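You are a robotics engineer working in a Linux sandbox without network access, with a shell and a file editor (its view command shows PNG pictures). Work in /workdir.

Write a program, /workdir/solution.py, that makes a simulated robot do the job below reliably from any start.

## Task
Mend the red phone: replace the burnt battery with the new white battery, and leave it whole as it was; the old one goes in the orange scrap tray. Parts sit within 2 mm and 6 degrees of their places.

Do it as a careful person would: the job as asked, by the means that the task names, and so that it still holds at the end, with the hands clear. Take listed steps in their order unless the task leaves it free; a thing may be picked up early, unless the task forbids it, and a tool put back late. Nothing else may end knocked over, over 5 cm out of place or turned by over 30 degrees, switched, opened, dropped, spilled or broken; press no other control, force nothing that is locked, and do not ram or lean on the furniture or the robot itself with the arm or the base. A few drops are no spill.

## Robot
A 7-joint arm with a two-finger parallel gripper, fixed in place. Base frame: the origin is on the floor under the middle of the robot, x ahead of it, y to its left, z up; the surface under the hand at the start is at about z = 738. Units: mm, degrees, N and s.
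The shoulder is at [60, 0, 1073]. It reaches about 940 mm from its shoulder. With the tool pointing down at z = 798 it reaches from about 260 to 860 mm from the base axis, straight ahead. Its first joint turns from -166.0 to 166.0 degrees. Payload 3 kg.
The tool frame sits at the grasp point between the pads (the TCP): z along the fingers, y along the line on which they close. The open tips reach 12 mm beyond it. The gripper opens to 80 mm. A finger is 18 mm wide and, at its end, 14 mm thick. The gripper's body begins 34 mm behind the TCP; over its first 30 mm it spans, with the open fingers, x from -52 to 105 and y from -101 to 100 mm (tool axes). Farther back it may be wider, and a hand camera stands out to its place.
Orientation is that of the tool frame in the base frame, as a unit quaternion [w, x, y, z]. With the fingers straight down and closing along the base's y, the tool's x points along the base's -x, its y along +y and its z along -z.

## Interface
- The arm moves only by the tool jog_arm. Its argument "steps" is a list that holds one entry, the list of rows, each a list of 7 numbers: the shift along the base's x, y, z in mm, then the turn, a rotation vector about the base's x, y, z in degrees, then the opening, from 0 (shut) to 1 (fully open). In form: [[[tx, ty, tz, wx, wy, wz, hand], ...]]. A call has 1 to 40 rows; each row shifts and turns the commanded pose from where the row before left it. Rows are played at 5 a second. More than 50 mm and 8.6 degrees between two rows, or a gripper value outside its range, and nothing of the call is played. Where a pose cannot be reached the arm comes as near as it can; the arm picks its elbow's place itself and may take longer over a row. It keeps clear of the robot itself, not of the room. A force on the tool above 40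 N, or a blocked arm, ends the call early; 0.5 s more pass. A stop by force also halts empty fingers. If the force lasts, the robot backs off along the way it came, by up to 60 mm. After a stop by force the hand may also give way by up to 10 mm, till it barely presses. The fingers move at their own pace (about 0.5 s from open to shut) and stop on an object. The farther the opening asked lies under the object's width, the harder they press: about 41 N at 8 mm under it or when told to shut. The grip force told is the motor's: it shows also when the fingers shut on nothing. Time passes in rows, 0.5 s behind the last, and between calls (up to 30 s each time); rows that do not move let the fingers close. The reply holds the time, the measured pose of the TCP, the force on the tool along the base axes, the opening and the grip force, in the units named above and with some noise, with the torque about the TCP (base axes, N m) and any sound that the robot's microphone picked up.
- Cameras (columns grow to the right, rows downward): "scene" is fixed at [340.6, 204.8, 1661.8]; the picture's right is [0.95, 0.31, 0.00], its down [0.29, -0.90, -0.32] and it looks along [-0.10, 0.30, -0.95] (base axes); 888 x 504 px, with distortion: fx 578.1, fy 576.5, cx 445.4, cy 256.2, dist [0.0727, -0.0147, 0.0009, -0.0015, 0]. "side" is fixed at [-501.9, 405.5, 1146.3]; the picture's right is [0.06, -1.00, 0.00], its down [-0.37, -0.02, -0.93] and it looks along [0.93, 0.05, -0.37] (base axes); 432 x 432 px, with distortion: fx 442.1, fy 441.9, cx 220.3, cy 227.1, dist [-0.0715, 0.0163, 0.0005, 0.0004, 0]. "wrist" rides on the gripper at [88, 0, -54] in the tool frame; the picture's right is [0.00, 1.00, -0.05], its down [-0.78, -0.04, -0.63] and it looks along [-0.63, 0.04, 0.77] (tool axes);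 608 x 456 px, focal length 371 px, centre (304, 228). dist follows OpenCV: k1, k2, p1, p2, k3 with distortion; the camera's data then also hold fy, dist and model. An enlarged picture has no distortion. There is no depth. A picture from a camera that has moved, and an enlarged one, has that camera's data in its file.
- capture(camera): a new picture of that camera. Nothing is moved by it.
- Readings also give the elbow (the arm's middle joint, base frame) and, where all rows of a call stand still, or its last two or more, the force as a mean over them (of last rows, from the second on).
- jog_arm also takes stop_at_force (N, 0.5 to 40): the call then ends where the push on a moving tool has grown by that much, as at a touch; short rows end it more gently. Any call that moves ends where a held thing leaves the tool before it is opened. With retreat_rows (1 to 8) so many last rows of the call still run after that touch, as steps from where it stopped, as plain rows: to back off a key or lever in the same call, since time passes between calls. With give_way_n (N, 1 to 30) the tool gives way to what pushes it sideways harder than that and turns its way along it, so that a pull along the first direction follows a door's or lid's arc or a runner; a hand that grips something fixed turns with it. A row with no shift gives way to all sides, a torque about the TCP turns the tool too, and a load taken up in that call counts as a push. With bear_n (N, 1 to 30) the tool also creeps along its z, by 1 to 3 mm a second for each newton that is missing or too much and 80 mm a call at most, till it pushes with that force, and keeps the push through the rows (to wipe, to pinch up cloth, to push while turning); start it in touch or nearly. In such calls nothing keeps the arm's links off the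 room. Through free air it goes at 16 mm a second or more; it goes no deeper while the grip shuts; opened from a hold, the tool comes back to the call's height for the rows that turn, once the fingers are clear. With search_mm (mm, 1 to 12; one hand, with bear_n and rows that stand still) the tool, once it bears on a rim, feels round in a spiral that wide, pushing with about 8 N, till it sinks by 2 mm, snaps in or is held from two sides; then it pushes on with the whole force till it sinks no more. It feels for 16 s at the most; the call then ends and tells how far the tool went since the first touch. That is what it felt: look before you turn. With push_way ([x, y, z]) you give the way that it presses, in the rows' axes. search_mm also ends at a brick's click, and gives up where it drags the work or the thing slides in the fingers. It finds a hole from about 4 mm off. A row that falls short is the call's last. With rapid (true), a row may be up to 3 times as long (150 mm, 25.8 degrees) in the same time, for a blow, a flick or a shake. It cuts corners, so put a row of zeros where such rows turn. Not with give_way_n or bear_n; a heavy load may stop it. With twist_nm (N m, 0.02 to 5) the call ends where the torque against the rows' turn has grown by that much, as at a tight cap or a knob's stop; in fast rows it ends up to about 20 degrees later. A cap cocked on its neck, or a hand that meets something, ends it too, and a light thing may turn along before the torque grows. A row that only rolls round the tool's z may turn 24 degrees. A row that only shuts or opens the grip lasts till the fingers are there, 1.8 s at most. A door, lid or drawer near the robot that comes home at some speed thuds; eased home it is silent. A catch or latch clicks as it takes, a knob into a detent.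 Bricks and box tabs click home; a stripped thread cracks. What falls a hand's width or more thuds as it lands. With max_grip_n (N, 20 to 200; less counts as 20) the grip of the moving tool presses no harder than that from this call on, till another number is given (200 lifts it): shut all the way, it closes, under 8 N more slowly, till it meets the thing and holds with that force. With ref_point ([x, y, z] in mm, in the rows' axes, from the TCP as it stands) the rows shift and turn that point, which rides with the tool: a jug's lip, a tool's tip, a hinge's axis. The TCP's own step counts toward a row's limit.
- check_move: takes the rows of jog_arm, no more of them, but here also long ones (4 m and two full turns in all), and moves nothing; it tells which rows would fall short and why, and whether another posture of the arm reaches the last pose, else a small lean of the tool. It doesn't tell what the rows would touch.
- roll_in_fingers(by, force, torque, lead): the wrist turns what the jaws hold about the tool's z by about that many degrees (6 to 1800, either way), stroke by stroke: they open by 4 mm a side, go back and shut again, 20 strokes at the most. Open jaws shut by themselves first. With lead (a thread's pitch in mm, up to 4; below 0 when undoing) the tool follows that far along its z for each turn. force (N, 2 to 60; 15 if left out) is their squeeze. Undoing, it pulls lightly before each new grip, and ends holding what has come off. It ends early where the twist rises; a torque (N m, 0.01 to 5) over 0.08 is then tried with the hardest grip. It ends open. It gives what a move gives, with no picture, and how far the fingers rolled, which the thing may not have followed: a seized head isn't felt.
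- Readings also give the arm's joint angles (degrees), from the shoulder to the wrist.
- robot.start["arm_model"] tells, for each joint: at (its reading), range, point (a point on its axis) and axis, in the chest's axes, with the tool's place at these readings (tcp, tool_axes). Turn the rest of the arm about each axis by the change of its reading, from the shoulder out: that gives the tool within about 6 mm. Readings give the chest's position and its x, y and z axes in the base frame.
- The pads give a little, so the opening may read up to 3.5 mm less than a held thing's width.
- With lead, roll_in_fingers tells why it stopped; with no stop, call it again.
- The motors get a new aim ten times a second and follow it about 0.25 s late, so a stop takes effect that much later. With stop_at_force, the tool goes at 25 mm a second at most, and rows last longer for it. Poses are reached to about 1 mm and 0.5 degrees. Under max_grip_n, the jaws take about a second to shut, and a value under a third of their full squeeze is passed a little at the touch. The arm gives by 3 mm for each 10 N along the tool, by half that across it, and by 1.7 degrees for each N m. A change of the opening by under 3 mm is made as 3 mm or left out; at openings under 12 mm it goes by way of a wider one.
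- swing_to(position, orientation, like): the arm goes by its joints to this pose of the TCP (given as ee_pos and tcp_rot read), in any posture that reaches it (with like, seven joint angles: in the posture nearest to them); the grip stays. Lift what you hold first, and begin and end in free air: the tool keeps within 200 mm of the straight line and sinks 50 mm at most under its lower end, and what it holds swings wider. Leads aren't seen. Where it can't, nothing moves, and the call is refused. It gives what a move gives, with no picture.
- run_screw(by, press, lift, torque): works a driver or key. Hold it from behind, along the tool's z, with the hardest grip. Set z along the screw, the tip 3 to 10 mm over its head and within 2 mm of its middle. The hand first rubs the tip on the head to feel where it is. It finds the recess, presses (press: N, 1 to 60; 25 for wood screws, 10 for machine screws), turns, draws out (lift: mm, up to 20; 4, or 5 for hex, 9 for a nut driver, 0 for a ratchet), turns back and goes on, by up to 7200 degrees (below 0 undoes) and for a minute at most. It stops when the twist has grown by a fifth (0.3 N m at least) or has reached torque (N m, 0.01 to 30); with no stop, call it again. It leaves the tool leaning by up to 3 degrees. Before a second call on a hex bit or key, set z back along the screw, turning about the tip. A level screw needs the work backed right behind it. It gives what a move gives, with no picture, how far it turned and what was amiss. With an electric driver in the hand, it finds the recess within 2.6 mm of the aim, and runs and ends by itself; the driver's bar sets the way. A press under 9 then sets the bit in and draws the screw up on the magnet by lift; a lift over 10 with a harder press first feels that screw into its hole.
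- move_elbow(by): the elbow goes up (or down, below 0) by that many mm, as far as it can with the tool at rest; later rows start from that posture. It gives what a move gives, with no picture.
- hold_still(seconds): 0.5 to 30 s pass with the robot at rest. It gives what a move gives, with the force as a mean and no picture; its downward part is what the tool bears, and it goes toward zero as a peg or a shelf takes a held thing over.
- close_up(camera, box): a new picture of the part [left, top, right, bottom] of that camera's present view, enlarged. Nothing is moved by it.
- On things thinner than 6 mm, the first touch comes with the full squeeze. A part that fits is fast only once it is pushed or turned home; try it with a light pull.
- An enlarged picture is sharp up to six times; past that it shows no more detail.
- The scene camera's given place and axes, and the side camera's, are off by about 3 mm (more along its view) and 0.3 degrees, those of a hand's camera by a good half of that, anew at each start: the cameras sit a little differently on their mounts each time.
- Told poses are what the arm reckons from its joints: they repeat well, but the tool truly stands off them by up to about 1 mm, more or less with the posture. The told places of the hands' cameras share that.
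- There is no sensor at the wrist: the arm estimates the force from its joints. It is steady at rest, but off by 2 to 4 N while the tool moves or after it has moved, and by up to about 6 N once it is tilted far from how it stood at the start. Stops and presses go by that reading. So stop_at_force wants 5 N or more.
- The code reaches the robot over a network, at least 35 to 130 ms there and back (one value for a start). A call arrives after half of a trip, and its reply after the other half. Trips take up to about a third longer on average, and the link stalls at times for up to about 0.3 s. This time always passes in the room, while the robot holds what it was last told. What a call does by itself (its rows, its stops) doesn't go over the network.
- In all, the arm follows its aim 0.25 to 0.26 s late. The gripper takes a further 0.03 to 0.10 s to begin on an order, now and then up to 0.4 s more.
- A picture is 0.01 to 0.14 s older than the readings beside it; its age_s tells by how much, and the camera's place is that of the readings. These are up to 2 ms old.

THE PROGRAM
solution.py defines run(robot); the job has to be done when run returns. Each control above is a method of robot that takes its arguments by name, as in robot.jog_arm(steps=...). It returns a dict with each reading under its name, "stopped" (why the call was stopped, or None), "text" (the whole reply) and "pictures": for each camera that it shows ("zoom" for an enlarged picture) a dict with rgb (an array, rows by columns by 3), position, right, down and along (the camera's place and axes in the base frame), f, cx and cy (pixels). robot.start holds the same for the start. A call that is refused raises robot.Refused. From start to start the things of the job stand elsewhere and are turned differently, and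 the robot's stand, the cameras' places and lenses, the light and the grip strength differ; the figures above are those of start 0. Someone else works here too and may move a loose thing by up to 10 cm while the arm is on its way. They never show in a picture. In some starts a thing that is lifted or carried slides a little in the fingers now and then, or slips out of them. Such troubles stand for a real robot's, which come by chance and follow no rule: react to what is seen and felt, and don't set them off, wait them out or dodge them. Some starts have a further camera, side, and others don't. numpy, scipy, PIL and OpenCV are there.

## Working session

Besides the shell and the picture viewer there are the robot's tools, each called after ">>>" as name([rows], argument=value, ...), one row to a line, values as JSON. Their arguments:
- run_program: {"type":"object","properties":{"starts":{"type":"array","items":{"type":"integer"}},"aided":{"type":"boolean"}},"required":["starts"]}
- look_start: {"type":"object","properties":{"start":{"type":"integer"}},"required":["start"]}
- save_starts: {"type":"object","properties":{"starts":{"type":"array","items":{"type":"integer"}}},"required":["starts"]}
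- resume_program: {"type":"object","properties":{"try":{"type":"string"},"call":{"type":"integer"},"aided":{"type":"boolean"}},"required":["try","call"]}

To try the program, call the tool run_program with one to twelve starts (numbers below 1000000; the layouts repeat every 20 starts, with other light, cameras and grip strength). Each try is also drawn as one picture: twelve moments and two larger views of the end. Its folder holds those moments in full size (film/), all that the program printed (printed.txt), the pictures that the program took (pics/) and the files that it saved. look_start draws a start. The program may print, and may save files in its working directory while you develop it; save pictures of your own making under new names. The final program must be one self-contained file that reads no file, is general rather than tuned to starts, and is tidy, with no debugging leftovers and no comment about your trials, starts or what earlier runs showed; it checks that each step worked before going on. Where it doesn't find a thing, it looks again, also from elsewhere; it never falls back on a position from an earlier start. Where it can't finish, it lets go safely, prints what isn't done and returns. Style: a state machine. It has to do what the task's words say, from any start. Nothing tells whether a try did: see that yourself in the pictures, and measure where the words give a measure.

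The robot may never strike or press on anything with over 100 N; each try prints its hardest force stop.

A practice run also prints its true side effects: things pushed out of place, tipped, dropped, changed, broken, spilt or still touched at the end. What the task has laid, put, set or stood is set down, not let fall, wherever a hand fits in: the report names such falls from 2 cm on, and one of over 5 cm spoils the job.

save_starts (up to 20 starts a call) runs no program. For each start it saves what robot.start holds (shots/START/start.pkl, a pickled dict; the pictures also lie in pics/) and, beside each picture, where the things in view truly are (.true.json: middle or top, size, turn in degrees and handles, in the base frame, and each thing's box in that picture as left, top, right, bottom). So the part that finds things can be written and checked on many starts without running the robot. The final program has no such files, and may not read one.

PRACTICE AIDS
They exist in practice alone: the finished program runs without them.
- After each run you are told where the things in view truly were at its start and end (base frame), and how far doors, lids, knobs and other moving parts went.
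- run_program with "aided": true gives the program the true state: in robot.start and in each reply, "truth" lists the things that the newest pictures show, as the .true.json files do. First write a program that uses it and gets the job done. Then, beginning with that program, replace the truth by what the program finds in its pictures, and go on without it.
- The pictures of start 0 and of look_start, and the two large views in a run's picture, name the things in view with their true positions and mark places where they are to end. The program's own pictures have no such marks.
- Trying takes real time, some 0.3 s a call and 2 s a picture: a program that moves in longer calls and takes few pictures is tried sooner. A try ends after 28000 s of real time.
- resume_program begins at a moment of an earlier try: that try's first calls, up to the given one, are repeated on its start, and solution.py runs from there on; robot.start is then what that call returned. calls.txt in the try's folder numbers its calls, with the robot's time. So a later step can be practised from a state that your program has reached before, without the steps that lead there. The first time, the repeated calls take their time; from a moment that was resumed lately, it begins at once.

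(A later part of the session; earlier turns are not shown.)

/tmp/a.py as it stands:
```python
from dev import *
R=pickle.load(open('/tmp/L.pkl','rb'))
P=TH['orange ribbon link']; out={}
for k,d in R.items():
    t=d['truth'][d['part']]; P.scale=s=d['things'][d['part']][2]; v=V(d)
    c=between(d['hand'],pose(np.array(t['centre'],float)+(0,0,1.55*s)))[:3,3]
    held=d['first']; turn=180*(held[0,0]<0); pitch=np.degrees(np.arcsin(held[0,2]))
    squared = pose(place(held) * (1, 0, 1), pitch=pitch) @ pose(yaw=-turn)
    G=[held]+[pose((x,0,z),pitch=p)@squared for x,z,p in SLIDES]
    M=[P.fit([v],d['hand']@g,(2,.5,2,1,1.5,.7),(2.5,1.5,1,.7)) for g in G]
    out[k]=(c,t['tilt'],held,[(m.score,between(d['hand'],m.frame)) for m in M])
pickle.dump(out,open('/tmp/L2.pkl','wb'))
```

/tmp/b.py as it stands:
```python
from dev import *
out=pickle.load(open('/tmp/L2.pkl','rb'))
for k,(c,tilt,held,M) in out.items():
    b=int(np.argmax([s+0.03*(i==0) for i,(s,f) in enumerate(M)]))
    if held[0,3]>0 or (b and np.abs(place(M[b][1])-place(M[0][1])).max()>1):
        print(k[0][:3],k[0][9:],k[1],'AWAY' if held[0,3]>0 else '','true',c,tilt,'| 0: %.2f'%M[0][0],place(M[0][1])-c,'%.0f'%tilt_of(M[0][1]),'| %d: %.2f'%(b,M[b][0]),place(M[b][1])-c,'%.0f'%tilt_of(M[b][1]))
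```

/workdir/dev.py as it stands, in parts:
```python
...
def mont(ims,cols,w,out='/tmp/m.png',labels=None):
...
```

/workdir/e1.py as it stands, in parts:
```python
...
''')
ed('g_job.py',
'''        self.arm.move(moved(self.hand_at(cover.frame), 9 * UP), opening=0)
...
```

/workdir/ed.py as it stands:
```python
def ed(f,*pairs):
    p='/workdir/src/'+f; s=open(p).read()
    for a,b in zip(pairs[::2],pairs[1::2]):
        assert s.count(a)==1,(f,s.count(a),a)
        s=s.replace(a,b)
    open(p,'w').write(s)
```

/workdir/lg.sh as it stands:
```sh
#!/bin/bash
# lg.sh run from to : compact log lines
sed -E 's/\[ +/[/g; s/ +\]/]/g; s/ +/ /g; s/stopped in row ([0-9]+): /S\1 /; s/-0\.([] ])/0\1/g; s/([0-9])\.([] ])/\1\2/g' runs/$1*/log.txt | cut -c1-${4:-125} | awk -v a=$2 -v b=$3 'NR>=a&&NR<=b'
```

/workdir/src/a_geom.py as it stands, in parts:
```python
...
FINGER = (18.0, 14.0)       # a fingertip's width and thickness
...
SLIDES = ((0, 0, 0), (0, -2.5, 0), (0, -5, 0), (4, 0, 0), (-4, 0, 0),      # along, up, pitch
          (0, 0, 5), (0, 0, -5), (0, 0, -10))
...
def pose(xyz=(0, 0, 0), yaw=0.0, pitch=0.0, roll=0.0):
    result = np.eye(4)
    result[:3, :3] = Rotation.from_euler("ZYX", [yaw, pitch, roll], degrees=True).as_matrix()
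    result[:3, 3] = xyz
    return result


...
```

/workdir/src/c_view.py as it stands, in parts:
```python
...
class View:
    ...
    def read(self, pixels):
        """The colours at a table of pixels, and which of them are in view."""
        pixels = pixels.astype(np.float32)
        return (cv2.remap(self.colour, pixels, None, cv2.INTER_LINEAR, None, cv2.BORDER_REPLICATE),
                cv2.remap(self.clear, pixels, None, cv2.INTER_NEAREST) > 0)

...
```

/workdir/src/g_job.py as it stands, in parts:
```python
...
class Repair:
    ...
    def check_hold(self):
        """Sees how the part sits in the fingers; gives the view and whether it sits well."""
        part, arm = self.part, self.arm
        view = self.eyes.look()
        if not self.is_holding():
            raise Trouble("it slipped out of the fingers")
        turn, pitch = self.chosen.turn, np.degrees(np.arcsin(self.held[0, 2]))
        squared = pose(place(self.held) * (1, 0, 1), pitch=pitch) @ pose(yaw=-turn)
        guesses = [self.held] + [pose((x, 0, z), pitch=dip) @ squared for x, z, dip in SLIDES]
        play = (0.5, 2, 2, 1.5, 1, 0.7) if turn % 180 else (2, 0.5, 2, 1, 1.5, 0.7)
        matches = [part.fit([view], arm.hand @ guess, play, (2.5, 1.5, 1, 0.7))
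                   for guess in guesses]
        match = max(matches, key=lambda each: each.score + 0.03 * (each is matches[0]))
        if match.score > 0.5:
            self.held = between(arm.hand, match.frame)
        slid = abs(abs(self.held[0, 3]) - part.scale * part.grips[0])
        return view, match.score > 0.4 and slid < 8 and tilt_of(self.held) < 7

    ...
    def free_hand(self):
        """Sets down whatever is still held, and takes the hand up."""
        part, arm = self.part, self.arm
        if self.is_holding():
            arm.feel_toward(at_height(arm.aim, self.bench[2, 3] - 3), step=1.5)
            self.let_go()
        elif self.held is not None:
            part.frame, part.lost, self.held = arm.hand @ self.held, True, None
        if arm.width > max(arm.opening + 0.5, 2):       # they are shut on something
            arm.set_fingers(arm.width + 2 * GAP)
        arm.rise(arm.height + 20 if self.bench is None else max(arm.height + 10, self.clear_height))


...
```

```bash
cd /workdir && cat > /tmp/e.py <<'EOF'
from ed import ed
ed('g_job.py', """        guesses = [self.held] + [pose((x, 0, z), pitch=dip) @ squared for x, z, dip in SLIDES]
        play = (0.5, 2, 2, 1.5, 1, 0.7) if turn % 180 else (2, 0.5, 2, 1, 1.5, 0.7)
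""", """        in_view = self.held[0, 3] < FINGER[0]       # behind the fingers, no shift along it shows
        guesses = [self.held] + [pose((x * in_view, 0, z), pitch=dip) @ squared
                                 for x, z, dip in SLIDES]
        play = (0.5, 2, 2, 1.5, 1, 0.7) if turn % 180 else (2 * in_view, 0.5, 2, 1, 1.5, 0.7)
""")
EOF
python3 -c "exec(open('/tmp/e.py').read())"
sed -i "s/^for k,d in R.items():/for k,d in R.items():\n    if d['first'][0,3]<0: continue/; s/pose((x,0,z)/pose((0,0,z)/; s/(2,.5,2,1,1.5,.7)/(0,.5,2,1,1.5,.7)/" /tmp/a.py
python3 -c "exec(open('/tmp/a.py').read())"; python3 -c "exec(open('/tmp/b.py').read())"
./lg.sh 055_start179 270 300 130 | grep -v "PIC\|spot_tray"; grep -n -A6 "feel_seat orange" runs/055_start179/log.txt | cut -c1-150 | head -8
```

```text
038 132 80 AWAY true [38.2  0.1  2.3] 1 | 0: 0.91 [0.4 0.  0.5] 2 | 2: 0.95 [ 0.4 -0.1  0.3] 1
038 132 85 AWAY true [38.2  0.2  1.9] 0 | 0: 0.94 [ 0.5 -0.1  1.2] 1 | 0: 0.94 [ 0.5 -0.1  1.2] 1
044 152 112 AWAY true [38.4 -0.9  2.9] 1 | 0: 0.99 [0.2 0.9 0.5] 2 | 0: 0.99 [0.2 0.9 0.5] 2
044 152 117 AWAY true [38.6 -1.3  2.2] 0 | 0: 0.99 [-0.1  1.   1. ] 2 | 0: 0.99 [-0.1  1.   1. ] 2
044 152 195 AWAY true [37.9 -1.1  3.2] 0 | 0: 1.00 [0.3 0.6 1.4] 1 | 0: 1.00 [0.3 0.6 1.4] 1
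044 152 200 AWAY true [37.6 -0.5  3.5] 1 | 0: 0.99 [0.6 0.3 0.6] 1 | 0: 0.99 [0.6 0.3 0.6] 1
046 167 275 AWAY true [45.5  0.7  3.7] 2 | 0: 0.98 [-0.6 -0.1  1.3] 2 | 0: 0.98 [-0.6 -0.1  1.3] 2
046 167 280 AWAY true [44.9  0.8  3.9] 3 | 0: 0.98 [ 0.1 -0.9  1.1] 2 | 0: 0.98 [ 0.1 -0.9  1.1] 2
055 172 86 AWAY true [38.7 -0.3  2.6] 1 | 0: 0.84 [-0.5 -0.2  0.3] 1 | 8: 0.89 [-1.1 -0.7  3.7] 6
055 172 91 AWAY true [38.4 -0.5  2.9] 6 | 0: 0.95 [-0.2  0.2  0.2] 1 | 0: 0.95 [-0.2  0.2  0.2] 1
055 172 168 AWAY true [38.9  0.3  2.8] 0 | 0: 0.95 [-0.4 -0.4  0.5] 0 | 0: 0.95 [-0.4 -0.4  0.5] 0
055 172 173 AWAY true [38.8  0.3  3.7] 1 | 0: 0.81 [-0.4 -0.2 -0.5] 0 | 0: 0.81 [-0.4 -0.2 -0.5] 0
055 172 218 AWAY true [37.9 -0.5  3.2] 0 | 0: 0.79 [-0.1  0.8  0.1] 0 | 8: 0.89 [-1.2 -0.3  6.6] 10
055 172 221 AWAY true [38.6  0.   2.7] 10 | 0: 0.75 [-0.8  0.1  0.4] 1 | 8: 0.93 [-1.9 -1.1  7.3] 11
055 172 225 AWAY true [37.7  0.4  3.2] 11 | 0: 0.95 [ 0.1 -0.3 -0.2] 0 | 0: 0.95 [ 0.1 -0.3 -0.2] 0
055 172 244 AWAY true [38.9  0.   3.4] 0 | 0: 0.93 [-0.7 -0.1 -0.3] 1 | 0: 0.93 [-0.7 -0.1 -0.3] 1
055 172 249 AWAY true [39.3 -0.   3.6] 0 | 0: 0.76 [-1.  -0.2 -0.2] 1 | 0: 0.76 [-1.  -0.2 -0.2] 1
 check_hold [-40.4 0.8 3.5][-0.9 0.4 0.4] True 0.9s
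 183 320.1 [43.1 0.2 12][1.2 -0.4 -0.2] F [-2.8 1.8 0.3] w 12.5 38.6 J28,-11,99 
 184 321.2 [43.6 -1 12.1][1.2 -0.4 -0.2] F [-1.4 1.7 0.1] w 12.5 38.7 J28,-11,99 
 185 322.4 [44 0.5 12][1.2 -0.4 -0.2] F [-0.9 1.4 0.7] w 12.5 39.0 J28,-11,98 
 186 323.5 [43 0.1 12][1.2 -0.4 -0.2] F [-1.4 1.3 0.7] w 12.5 39.0 J28,-11,99 
 187 324.7 [43.8 -0.8 12.2][1.2 -0.4 -0.2] F [-1.5 1.2 1.1] w 12.5 39.5 J28,-11,99 
 188 328.2 [43.4 0 -4.9][1 -0.3 -0.3] F [-1.2 1.1 1.4] w 12.5 38.6 J30,-10,98 S15 touch; the commanded pose now l 
 189 329.4 [43.4 0 -4.9][0.9 -0.4 -0.4] F [-2.3 0.2 5.3] w 12.5 39.0 J30,-10,98 
 lay orange ribbon link 0.8 0.0s
 190 330.6 [43.6 -0.4 -4.6][0.8 -0.4 -0.5] F [-2 3.2 0.7] w 12.5 39.2 J30,-10,98 
 191 331.7 [44.1 -0.5 -5.1][0.8 -0.4 -0.5] F [-1.8 1 0.7] w 21.6 0.0 J30,-10,98 
 192 333.1 [43.9 -0.8 5.2][0.8 -0.4 -0.5] F [-2.7 1.4 0.7] w 21.6 0.0 J29,-10,99 
press orange ribbon link
 193 334.4 [3.2 0 5.7][-0.1 -0.2 -0.2] F [-2.3 0.4 0] w 0.0 0.0 J30,-10,104 
 194 337.1 [3.2 0 -1.6][-0.1 -0.2 -0.2] F [-1.2 0.7 0.9] w 0.0 0.1 J31,-10,103 S10 touch; the commanded pose now l 
 195 338.2 [3.2 0.3 -1.8][-0.1 -0.1 -0.1] F [-1.3 -0.2 4.3] w 0.0 0.2 J31,-10,103 
 196 339.4 [3.3 0.5 -1.9][-0.1 -0.1 -0.1] F [-1.6 -1.3 6.8] w 0.0 0.0 J31,-10,103 
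 197 340.6 [3.1 0.4 -2][-0.1 -0.1 -0.1] F [-0.5 -2.4 9] w 0.0 0.0 J31,-10,103 
 198 341.7 [3.1 0.5 -2][0 -0.1 0.3] F [-0.7 -1.4 10.4] w 0.0 0.0 J31,-10,103 
 199 342.9 [3.1 0.5 -2][0 -0.1 0.3] F [-0.9 -2.2 12.6] w 0.0 0.1 J31,-9,103 
 200 344.0 [3.2 0.6 -2.1][0.1 0 0.4] F [-1 -3.1 14.8] w 0.0 0.1 J31,-9,103 
 201 345.2 [2.9 0.8 -2.1][0.1 0 0.4] F [-1.4 -4.1 17.2] w 0.0 0.1 J31,-9,103 
 202 346.4 [3 0.7 -2.1][0.1 0 0.4] F [-1.5 -3.2 20.8] w 0.0 0.1 J31,-9,103 
 203 347.5 [2.9 0.7 -2.2][0.1 0.1 0.6] F [-1.7 -4.3 22.9] w 0.0 0.1 J31,-9,103 snap 
 204 349.5 [3 0.7 -2][0 0 0.3] F [-1.6 1.1 4.2] w 0.0 0.0 J31,-9,103 
 205 350.6 [3.2 0.2 5][0 -0.1 0] F [-2.6 0.6 -0.2] w 0.0 0.1 J30,-10,104 
TROUBLE it stands 0.7 mm proud
orange ribbon link, press: it stands 0.7 mm proud
recover orange ribbon link
 206 351.8 [3.4 0.2 14.8][0 -0.2 0.1] F [-1.3 0.7 -0.3] w 0.0 0.0 J29,-10,104 
begin_job orange ribbon link
120:feel_seat orange ribbon link
121-   86 153.0  [42.9 -0.  36.6][-0.1  0.2  0.2] F [-1.8  0.9 -0.5] w 30.5 0.1 J24,1,107   
122-   87 157.2  [43.3  0.2 -2.7][-0. -0.  0.] F [-2.3  0.5  1. ] w 0.0 30.4 J29,-0,106  stopped in row 19: touch; the commanded pose now l 
123-   88 158.4  [43.3  0.4 -2.7][-0. -0.  0.] F [-2.6 -0.5  5.1] w 0.0 31.0 J29,-0,106   
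124-   89 159.5  [43.2  0.4  1.2][-0.2  0.   0. ] F [-1.7  0.4 -0.9] w 0.0 30.4 J29,-0,106   
125-grip orange ribbon link
126-   90 160.9  [43.2  0.4  1.2][-0. -0.  0.] F [-1.6  0.4 -1. ] w 14.9 0.1 J29,-0,106   
```

```bash
cd /workdir && cat > /tmp/e.py <<'EOF'
from ed import ed
ed('g_job.py', """        match = max(matches, key=lambda each: each.score + 0.03 * (each is matches[0]))
""", """        trust = 0.03 if in_view else 0.2            # that it has not slid
        match = max(matches, key=lambda each: each.score + trust * (each is matches[0]))
""")
EOF
python3 -c "exec(open('/tmp/e.py').read())"
cat src/[a-y]*.py > solution.py; awk 'length>100' solution.py; python3 -m pyflakes solution.py 2>&1 | head; wc -l solution.py; python3 -c "
import ast,re
s=open('solution.py').read(); t=ast.parse(s)
names=[n.name for n in ast.walk(t) if isinstance(n,(ast.FunctionDef,ast.ClassDef))]+[x.id for n in t.body if isinstance(n,ast.Assign) for x in n.targets if isinstance(x,ast.Name)]
print([n for n in names if len(re.findall(r'\b'+n+r'\b',s))<2])
"; grep -n -i "start\b\|trial\|debug\|run 0\|truth" solution.py | head -20
```

```text
python3.13: No module named pyflakes
1530 solution.py
['__lt__']
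176:        self.reading = robot.start
180:        self.model = robot.start["arm_model"]
181:        self.chest = pose(robot.start["chest position"])
182:        self.chest[:3, :3] = np.transpose(robot.start["chest axes"])
248:    def _line(self, start, goal, step):
249:        """Hand poses from start to goal, at most step mm apart."""
250:        begin, end = self._angles(start), self._angles(goal)
251:        shift = place(goal) - place(start)
253:        return [pose(place(start) + shift * share, *(begin + (end - begin) * share))
732:        self.mount = between(arm.hand, View(robot.start["pictures"]["wrist"]).camera)
895:        start = np.maximum(sole[:, 2], self.under(sole))
904:            climb = np.sqrt(np.mean(np.maximum(passed - start - 1, 0) ** 2))
1132:        start = chosen.hand @ pose(UP * above)
1135:            arm.move(at_height(start, arm.aim[2, 3]))
1136:            if arm.feel_toward(start, step=3.5, force=8):
1138:        arm.settle(start)
```

```bash
cd /workdir && cat > /tmp/e.py <<'EOF'
from ed import ed
ed('g_job.py', """        if arm.width > max(arm.opening + 0.5, 2):       # they are shut on something
""", """        is_pinching = arm.width > arm.opening + 1.2 or arm.reading["grip_force"] > 4
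        if is_pinching and arm.width > 2:
""")
EOF
python3 -c "exec(open('/tmp/e.py').read())"; cat src/[a-y]*.py > solution.py; awk 'length>100' solution.py; tail -22 solution.py; python3 -c "import solution"; rm -rf src_v5; cp -r src src_v5
```

```text
            raise Trouble(reason)
        print(f"{self.part.name}: {reason}")
        self.part.setbacks += 1
        self.jobs.insert(0, (self.part, self.park))
        return self.park

    def free_hand(self):
        """Sets down whatever is still held, and takes the hand up."""
        part, arm = self.part, self.arm
        if self.is_holding():
            arm.feel_toward(at_height(arm.aim, self.bench[2, 3] - 3), step=1.5)
            self.let_go()
        elif self.held is not None:
            part.frame, part.lost, self.held = arm.hand @ self.held, True, None
        is_pinching = arm.width > arm.opening + 1.2 or arm.reading["grip_force"] > 4
        if is_pinching and arm.width > 2:
            arm.set_fingers(arm.width + 2 * GAP)
        arm.rise(arm.height + 20 if self.bench is None else max(arm.height + 10, self.clear_height))


def run(robot):
    Repair(robot).run()
```

>>> run_program(starts=[184,185,186,187,188,189,190,191,192,193,194,195], aided=false)

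```text
start 184: the program ran to its end; ended at 471 s after 278 calls; force stops 0; side effects: none; picture: runs/056_start184/film.png
truly, at the start (base frame, mm): white battery middle [77.0, 614.0, 757.0], turned -55.0 degrees; red back cover middle [292.0, 556.0, 772.0], turned -43.0 degrees; scrap top [371.0, 373.0, 748.0], turned -53.0 degrees; orange scrap tray middle [371.0, 373.0, 760.0], turned -53.0 degrees; green parts mat middle [123.0, 651.0, 749.0], turned -54.0 degrees
truly, at the end (base frame, mm): white battery middle [293.0, 554.0, 771.0], turned -43.0 degrees; red back cover middle [292.0, 556.0, 772.0], turned -43.0 degrees; burnt battery middle [367.0, 372.0, 750.0], turned -8.0 degrees; scrap top [371.0, 373.0, 748.0], turned -53.0 degrees; orange scrap tray middle [371.0, 373.0, 760.0], turned -53.0 degrees; green parts mat middle [123.0, 651.0, 749.0], turned -54.0 degrees; leaflet middle [465.0, 780.0, 874.0], turned -43.0 degrees
The battery is replaced and the phone is whole.

start 185: the program ran to its end; ended at 462 s after 274 calls; force stops 0; side effects: none; picture: runs/056_start185/film.png
truly, at the start (base frame, mm): white battery middle [100.0, 650.0, 757.0], turned -26.0 degrees; red back cover middle [307.0, 580.0, 773.0], turned -44.0 degrees; scrap top [463.0, 475.0, 747.0], turned -22.0 degrees; orange scrap tray middle [463.0, 475.0, 758.0], turned -22.0 degrees; green parts mat middle [138.0, 699.0, 749.0], turned -36.0 degrees
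truly, at the end (base frame, mm): white battery middle [309.0, 578.0, 771.0], turned -44.0 degrees; red back cover middle [307.0, 580.0, 773.0], turned -44.0 degrees; burnt battery middle [464.0, 476.0, 750.0], turned -67.0 degrees; scrap top [463.0, 475.0, 747.0], turned -22.0 degrees; green parts mat middle [138.0, 699.0, 749.0], turned -36.0 degrees; orange scrap tray middle [463.0, 475.0, 758.0], turned -22.0 degrees; leaflet middle [552.0, 779.0, 874.0], turned -37.0 degrees
The battery is replaced and the phone is whole.

start 186: the program ran to its end; ended at 449 s after 269 calls; force stops 0; side effects: none; picture: runs/056_start186/film.png
truly, at the start (base frame, mm): white battery middle [166.0, 556.0, 751.0], turned 160.0 degrees; red back cover middle [327.0, 487.0, 766.0], turned -49.0 degrees; scrap top [361.0, 312.0, 741.0], turned -12.0 degrees; green parts mat middle [201.0, 605.0, 743.0], turned -33.0 degrees; gold aerial block middle [74.0, 788.0, 751.0], turned -46.0 degrees
truly, at the end (base frame, mm): white battery middle [329.0, 485.0, 764.0], turned -48.0 degrees; red back cover middle [327.0, 487.0, 766.0], turned -48.0 degrees; burnt battery middle [363.0, 313.0, 744.0], turned -56.0 degrees; scrap top [361.0, 312.0, 741.0], turned -12.0 degrees; orange scrap tray middle [361.0, 312.0, 752.0], turned -12.0 degrees; green parts mat middle [202.0, 607.0, 743.0], turned -33.0 degrees; leaflet middle [492.0, 710.0, 862.0], turned -45.0 degrees
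The battery is replaced and the phone is whole.

start 187: the program ran to its end; ended at 511 s after 295 calls; force stops 0; side effects: none; picture: runs/056_start187/film.png
truly, at the start (base frame, mm): white battery middle [129.0, 590.0, 747.0], turned -65.0 degrees; red back cover middle [323.0, 462.0, 763.0], turned -47.0 degrees; scrap top [387.0, 272.0, 738.0], turned -50.0 degrees; orange scrap tray middle [387.0, 272.0, 750.0], turned -50.0 degrees
truly, at the end (base frame, mm): white battery middle [325.0, 460.0, 762.0], turned -47.0 degrees; red back cover middle [323.0, 462.0, 763.0], turned -47.0 degrees; burnt battery middle [383.0, 272.0, 741.0], turned -5.0 degrees; scrap top [387.0, 272.0, 738.0], turned -50.0 degrees; orange scrap tray middle [387.0, 272.0, 750.0], turned -50.0 degrees; green parts mat middle [175.0, 635.0, 739.0], turned -48.0 degrees; leaflet middle [569.0, 636.0, 866.0], turned -44.0 degrees
The battery is replaced and the phone is whole.

start 188: the program ran to its end; ended at 469 s after 284 calls; force stops 0; side effects: none; picture: runs/056_start188/film.png
truly, at the start (base frame, mm): white battery middle [109.0, 723.0, 749.0], turned 119.0 degrees; red back cover middle [330.0, 628.0, 764.0], turned -45.0 degrees; scrap top [375.0, 415.0, 740.0], turned -42.0 degrees; orange scrap tray middle [375.0, 415.0, 752.0], turned -42.0 degrees; green parts mat middle [168.0, 760.0, 741.0], turned -57.0 degrees
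truly, at the end (base frame, mm): white battery middle [332.0, 627.0, 763.0], turned -45.0 degrees; red back cover middle [330.0, 628.0, 764.0], turned -46.0 degrees; burnt battery middle [376.0, 419.0, 742.0], turned -87.0 degrees; scrap top [375.0, 415.0, 740.0], turned -42.0 degrees; green parts mat middle [168.0, 760.0, 741.0], turned -57.0 degrees; orange scrap tray middle [375.0, 415.0, 752.0], turned -42.0 degrees; leaflet middle [520.0, 857.0, 859.0], turned -41.0 degrees
The battery is replaced and the phone is whole.

start 189: the program ran to its end; ended at 474 s after 272 calls; force stops 0; side effects: none; picture: runs/056_start189/film.png
truly, at the start (base frame, mm): white battery middle [132.0, 714.0, 751.0], turned 125.0 degrees; red back cover middle [296.0, 638.0, 768.0], turned -44.0 degrees; scrap top [434.0, 524.0, 742.0], turned -37.0 degrees; orange scrap tray middle [434.0, 524.0, 753.0], turned -37.0 degrees
truly, at the end (base frame, mm): white battery middle [298.0, 636.0, 766.0], turned -44.0 degrees; red back cover middle [296.0, 638.0, 768.0], turned -44.0 degrees; burnt battery middle [437.0, 526.0, 744.0], turned -82.0 degrees; scrap top [434.0, 524.0, 742.0], turned -37.0 degrees; green parts mat middle [169.0, 768.0, 743.0], turned -31.0 degrees; orange scrap tray middle [434.0, 524.0, 753.0], turned -37.0 degrees; leaflet middle [500.0, 824.0, 869.0], turned -43.0 degrees
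The battery is replaced and the phone is whole.

start 190: the program ran to its end; ended at 502 s after 284 calls; force stops 0; side effects: none; picture: runs/056_start190/film.png
truly, at the start (base frame, mm): white battery middle [116.0, 532.0, 750.0], turned 117.0 degrees; red back cover middle [292.0, 443.0, 767.0], turned -52.0 degrees; scrap top [397.0, 318.0, 741.0], turned -62.0 degrees; green parts mat middle [162.0, 569.0, 742.0], turned -53.0 degrees
truly, at the end (base frame, mm): white battery middle [294.0, 441.0, 765.0], turned -52.0 degrees; red back cover middle [292.0, 443.0, 767.0], turned -51.0 degrees; burnt battery middle [399.0, 317.0, 743.0], turned -17.0 degrees; scrap top [397.0, 318.0, 741.0], turned -61.0 degrees; green parts mat middle [162.0, 569.0, 742.0], turned -53.0 degrees; orange scrap tray middle [397.0, 318.0, 751.0], turned -61.0 degrees; leaflet middle [496.0, 654.0, 861.0], turned -52.0 degrees
The battery is replaced and the phone is whole.

start 191: the program ran to its end; ended at 509 s after 294 calls; force stops 0; side effects: none; picture: runs/056_start191/film.png
truly, at the start (base frame, mm): white battery middle [86.0, 682.0, 750.0], turned 120.0 degrees; red back cover middle [310.0, 549.0, 765.0], turned -51.0 degrees; scrap top [424.0, 415.0, 741.0], turned -66.0 degrees; green parts mat middle [137.0, 729.0, 742.0], turned -45.0 degrees; orange scrap tray middle [424.0, 415.0, 751.0], turned -66.0 degrees
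truly, at the end (base frame, mm): white battery middle [311.0, 547.0, 764.0], turned -51.0 degrees; red back cover middle [310.0, 549.0, 765.0], turned -50.0 degrees; burnt battery middle [425.0, 414.0, 743.0], turned -21.0 degrees; scrap top [424.0, 415.0, 741.0], turned -66.0 degrees; orange scrap tray middle [424.0, 415.0, 751.0], turned -66.0 degrees; green parts mat middle [137.0, 729.0, 742.0], turned -45.0 degrees; leaflet middle [541.0, 733.0, 867.0], turned -43.0 degrees
The battery is replaced and the phone is whole.

start 192: the program ran to its end; ended at 492 s after 283 calls; force stops 0; side effects: none; picture: runs/056_start192/film.png
truly, at the start (base frame, mm): white battery middle [386.0, 460.0, 746.0], turned 109.0 degrees; red back cover middle [490.0, 305.0, 762.0], turned -85.0 degrees; scrap top [447.0, 108.0, 737.0], turned -64.0 degrees; orange scrap tray middle [447.0, 108.0, 748.0], turned -64.0 degrees
truly, at the end (base frame, mm): white battery middle [490.0, 303.0, 760.0], turned -85.0 degrees; red back cover middle [490.0, 305.0, 762.0], turned -85.0 degrees; burnt battery middle [449.0, 106.0, 740.0], turned -108.0 degrees; scrap top [447.0, 108.0, 737.0], turned -64.0 degrees; green parts mat middle [441.0, 471.0, 739.0], turned -82.0 degrees; orange scrap tray middle [447.0, 108.0, 748.0], turned -64.0 degrees; leaflet middle [788.0, 335.0, 858.0], turned -100.0 degrees
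orange ribbon link, grip: a finger landed on something
The battery is replaced and the phone is whole.

start 193: the program ran to its end; ended at 490 s after 285 calls; force stops 0; side effects: none; picture: runs/056_start193/film.png
truly, at the start (base frame, mm): white battery middle [144.0, 590.0, 754.0], turned 120.0 degrees; red back cover middle [348.0, 558.0, 771.0], turned -41.0 degrees; scrap top [417.0, 401.0, 745.0], turned -56.0 degrees; orange scrap tray middle [417.0, 401.0, 756.0], turned -56.0 degrees
truly, at the end (base frame, mm): white battery middle [351.0, 556.0, 770.0], turned -41.0 degrees; red back cover middle [348.0, 558.0, 771.0], turned -41.0 degrees; burnt battery middle [418.0, 401.0, 748.0], turned -11.0 degrees; scrap top [417.0, 401.0, 745.0], turned -56.0 degrees; orange scrap tray middle [417.0, 401.0, 756.0], turned -56.0 degrees; green parts mat middle [178.0, 649.0, 747.0], turned -32.0 degrees; leaflet middle [583.0, 761.0, 868.0], turned -43.0 degrees
The battery is replaced and the phone is whole.

start 194: the program ran to its end; ended at 660 s after 347 calls; force stops 1, the hardest at 40 N; side effects: none; picture: runs/056_start194/film.png
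truly, at the start (base frame, mm): white battery middle [75.0, 598.0, 754.0], turned -38.0 degrees; red back cover middle [283.0, 528.0, 770.0], turned -45.0 degrees; scrap top [426.0, 402.0, 745.0], turned -44.0 degrees; green parts mat middle [122.0, 640.0, 746.0], turned -43.0 degrees; red buzzer motor middle [-119.0, 764.0, 755.0], turned -57.0 degrees; camera module middle [-53.0, 788.0, 755.0], turned -57.0 degrees
truly, at the end (base frame, mm): white battery middle [285.0, 526.0, 768.0], turned -45.0 degrees; red back cover middle [283.0, 528.0, 770.0], turned -45.0 degrees; burnt battery middle [429.0, 404.0, 747.0], turned -88.0 degrees; scrap top [428.0, 400.0, 745.0], turned -43.0 degrees; green parts mat middle [122.0, 640.0, 746.0], turned -43.0 degrees; orange scrap tray middle [428.0, 400.0, 755.0], turned -43.0 degrees; leaflet middle [480.0, 736.0, 865.0], turned -46.0 degrees
burnt battery, scrap: stopped in row 5: the held thing left the tool
burnt battery, locate: it is not where it was
burnt battery, grip: stopped in row 1: the force on the tool passed its limit at 40 N (the readings are from after the stop)
The battery is replaced and the phone is whole.

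start 195: the program ran to its end; ended at 446 s after 273 calls; force stops 0; side effects: none; picture: runs/056_start195/film.png
truly, at the start (base frame, mm): white battery middle [54.0, 667.0, 754.0], turned -49.0 degrees; red back cover middle [291.0, 565.0, 768.0], turned -46.0 degrees; scrap top [452.0, 478.0, 745.0], turned -34.0 degrees; orange scrap tray middle [452.0, 478.0, 755.0], turned -34.0 degrees
truly, at the end (base frame, mm): white battery middle [293.0, 563.0, 767.0], turned -46.0 degrees; red back cover middle [291.0, 565.0, 768.0], turned -47.0 degrees; burnt battery middle [455.0, 481.0, 747.0], turned -79.0 degrees; scrap top [452.0, 478.0, 745.0], turned -34.0 degrees; orange scrap tray middle [452.0, 478.0, 755.0], turned -34.0 degrees; green parts mat middle [111.0, 703.0, 746.0], turned -59.0 degrees; leaflet middle [536.0, 723.0, 872.0], turned -48.0 degrees
The battery is replaced and the phone is whole.
```

```bash
cd /workdir; cp solution.py solution_056_ok.py; cat ends.py snaps.py; echo 056 >/tmp/run; python3 -c "exec(open('ends.py').read())"
```

```text
from dev import *
R=open('/tmp/run').read().strip(); ims=[];lab=[]
for d in sorted(glob.glob(f'runs/{R}_start*')):
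    p=sorted(glob.glob(d+'/pics/*wrist.png'))[-1]; ims.append(cv2.imread(p)[40:340]); lab.append(d.split('start')[1])
mont(ims,3,480,labels=lab)
import glob,re,sys
for f in sorted(glob.glob(f'runs/{sys.argv[1]}*/log.txt')):
    st='';out=[]
    for l in open(f):
        if re.match(r'[a-z_]+ [a-z ]+$',l): st=l.split()[0][:2]+'.'+l.split()[1][:2]
        m=re.search(r' J[-0-9,]+ ([a-z, ]*?) (stopped|$)',l.rstrip('\n'))
        if m and m.group(1).strip(): out.append(st+':'+m.group(1).strip())
    print(f[14:-8],' '.join(out))
```

View /tmp/m.png

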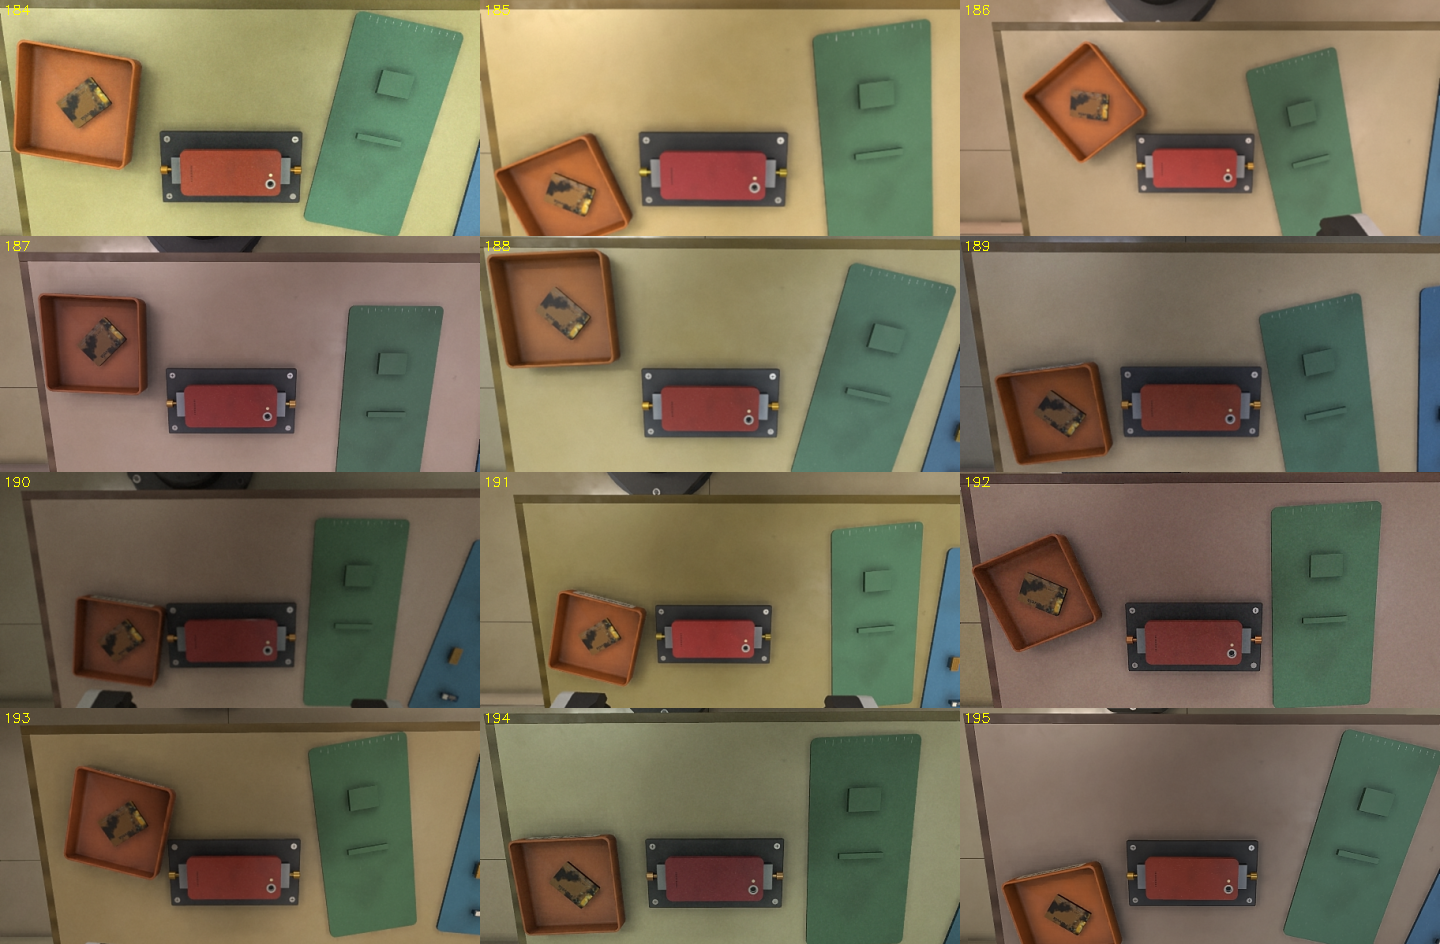

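View /workdir/runs/056_start194/film.png

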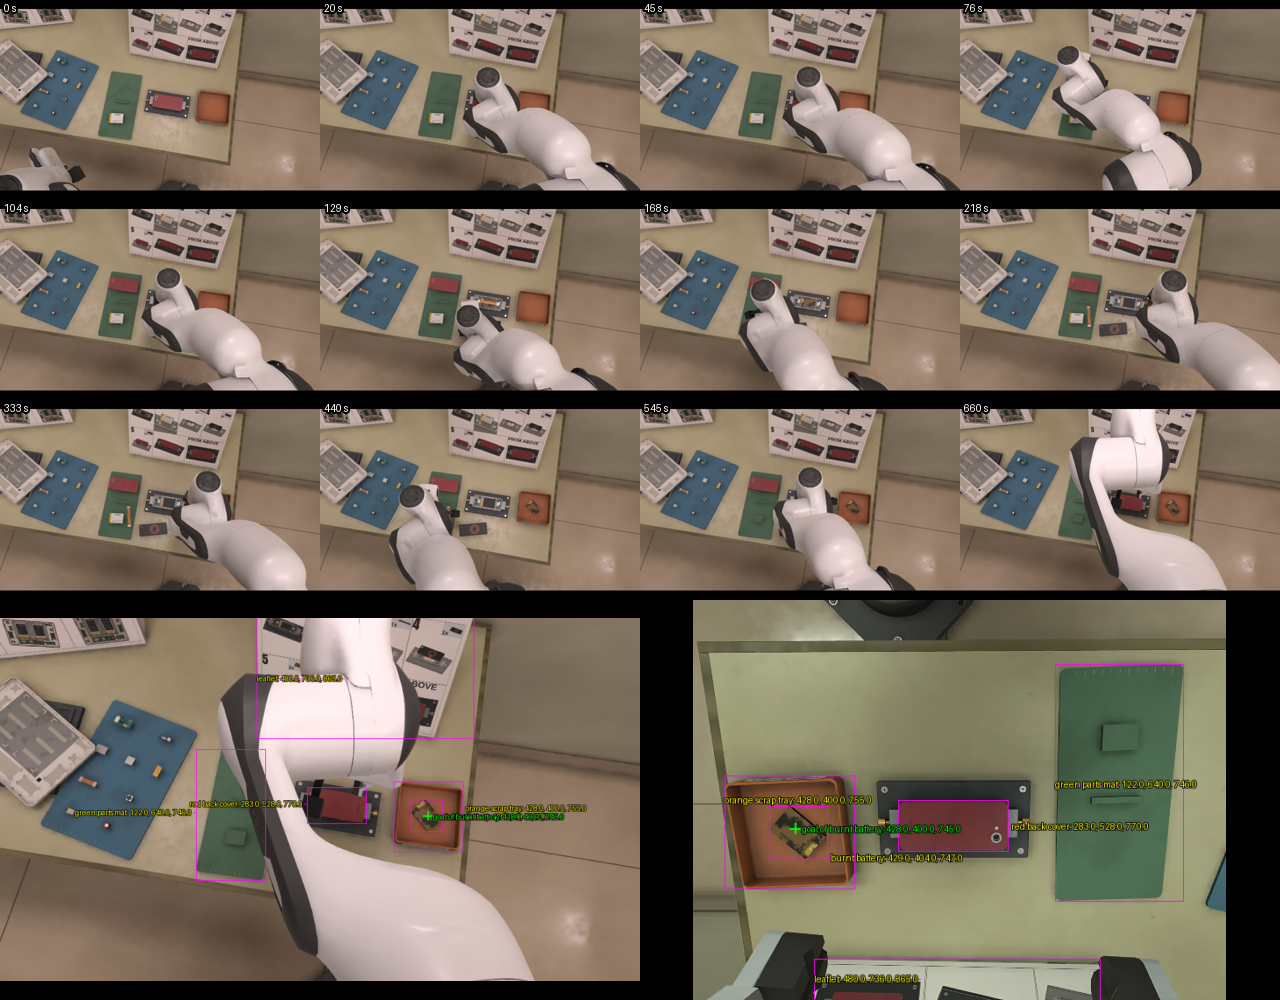

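```bash
cd /workdir && cat > /tmp/a.py <<'EOF'
from dev import *
ims=[];lab=[]
for d in sorted(glob.glob('runs/056_start*')):
    P=sorted(glob.glob(d+'/pics/*wrist.png'))
    for k in (-12,-7):
        ims.append(cv2.imread(P[k])[0:330,140:440]); lab.append(d.split('start')[1])
mont(ims,8,230,labels=lab)
P=sorted(glob.glob('runs/056_start194/pics/*wrist.png'))
Q=P[21:39]
mont([cv2.imread(p) for p in Q],6,310,out='/tmp/m2.png',labels=[p.split('/')[-1] for p in Q])
EOF
python3 -c "exec(open('/tmp/a.py').read())"
```

```text
(no output)
```

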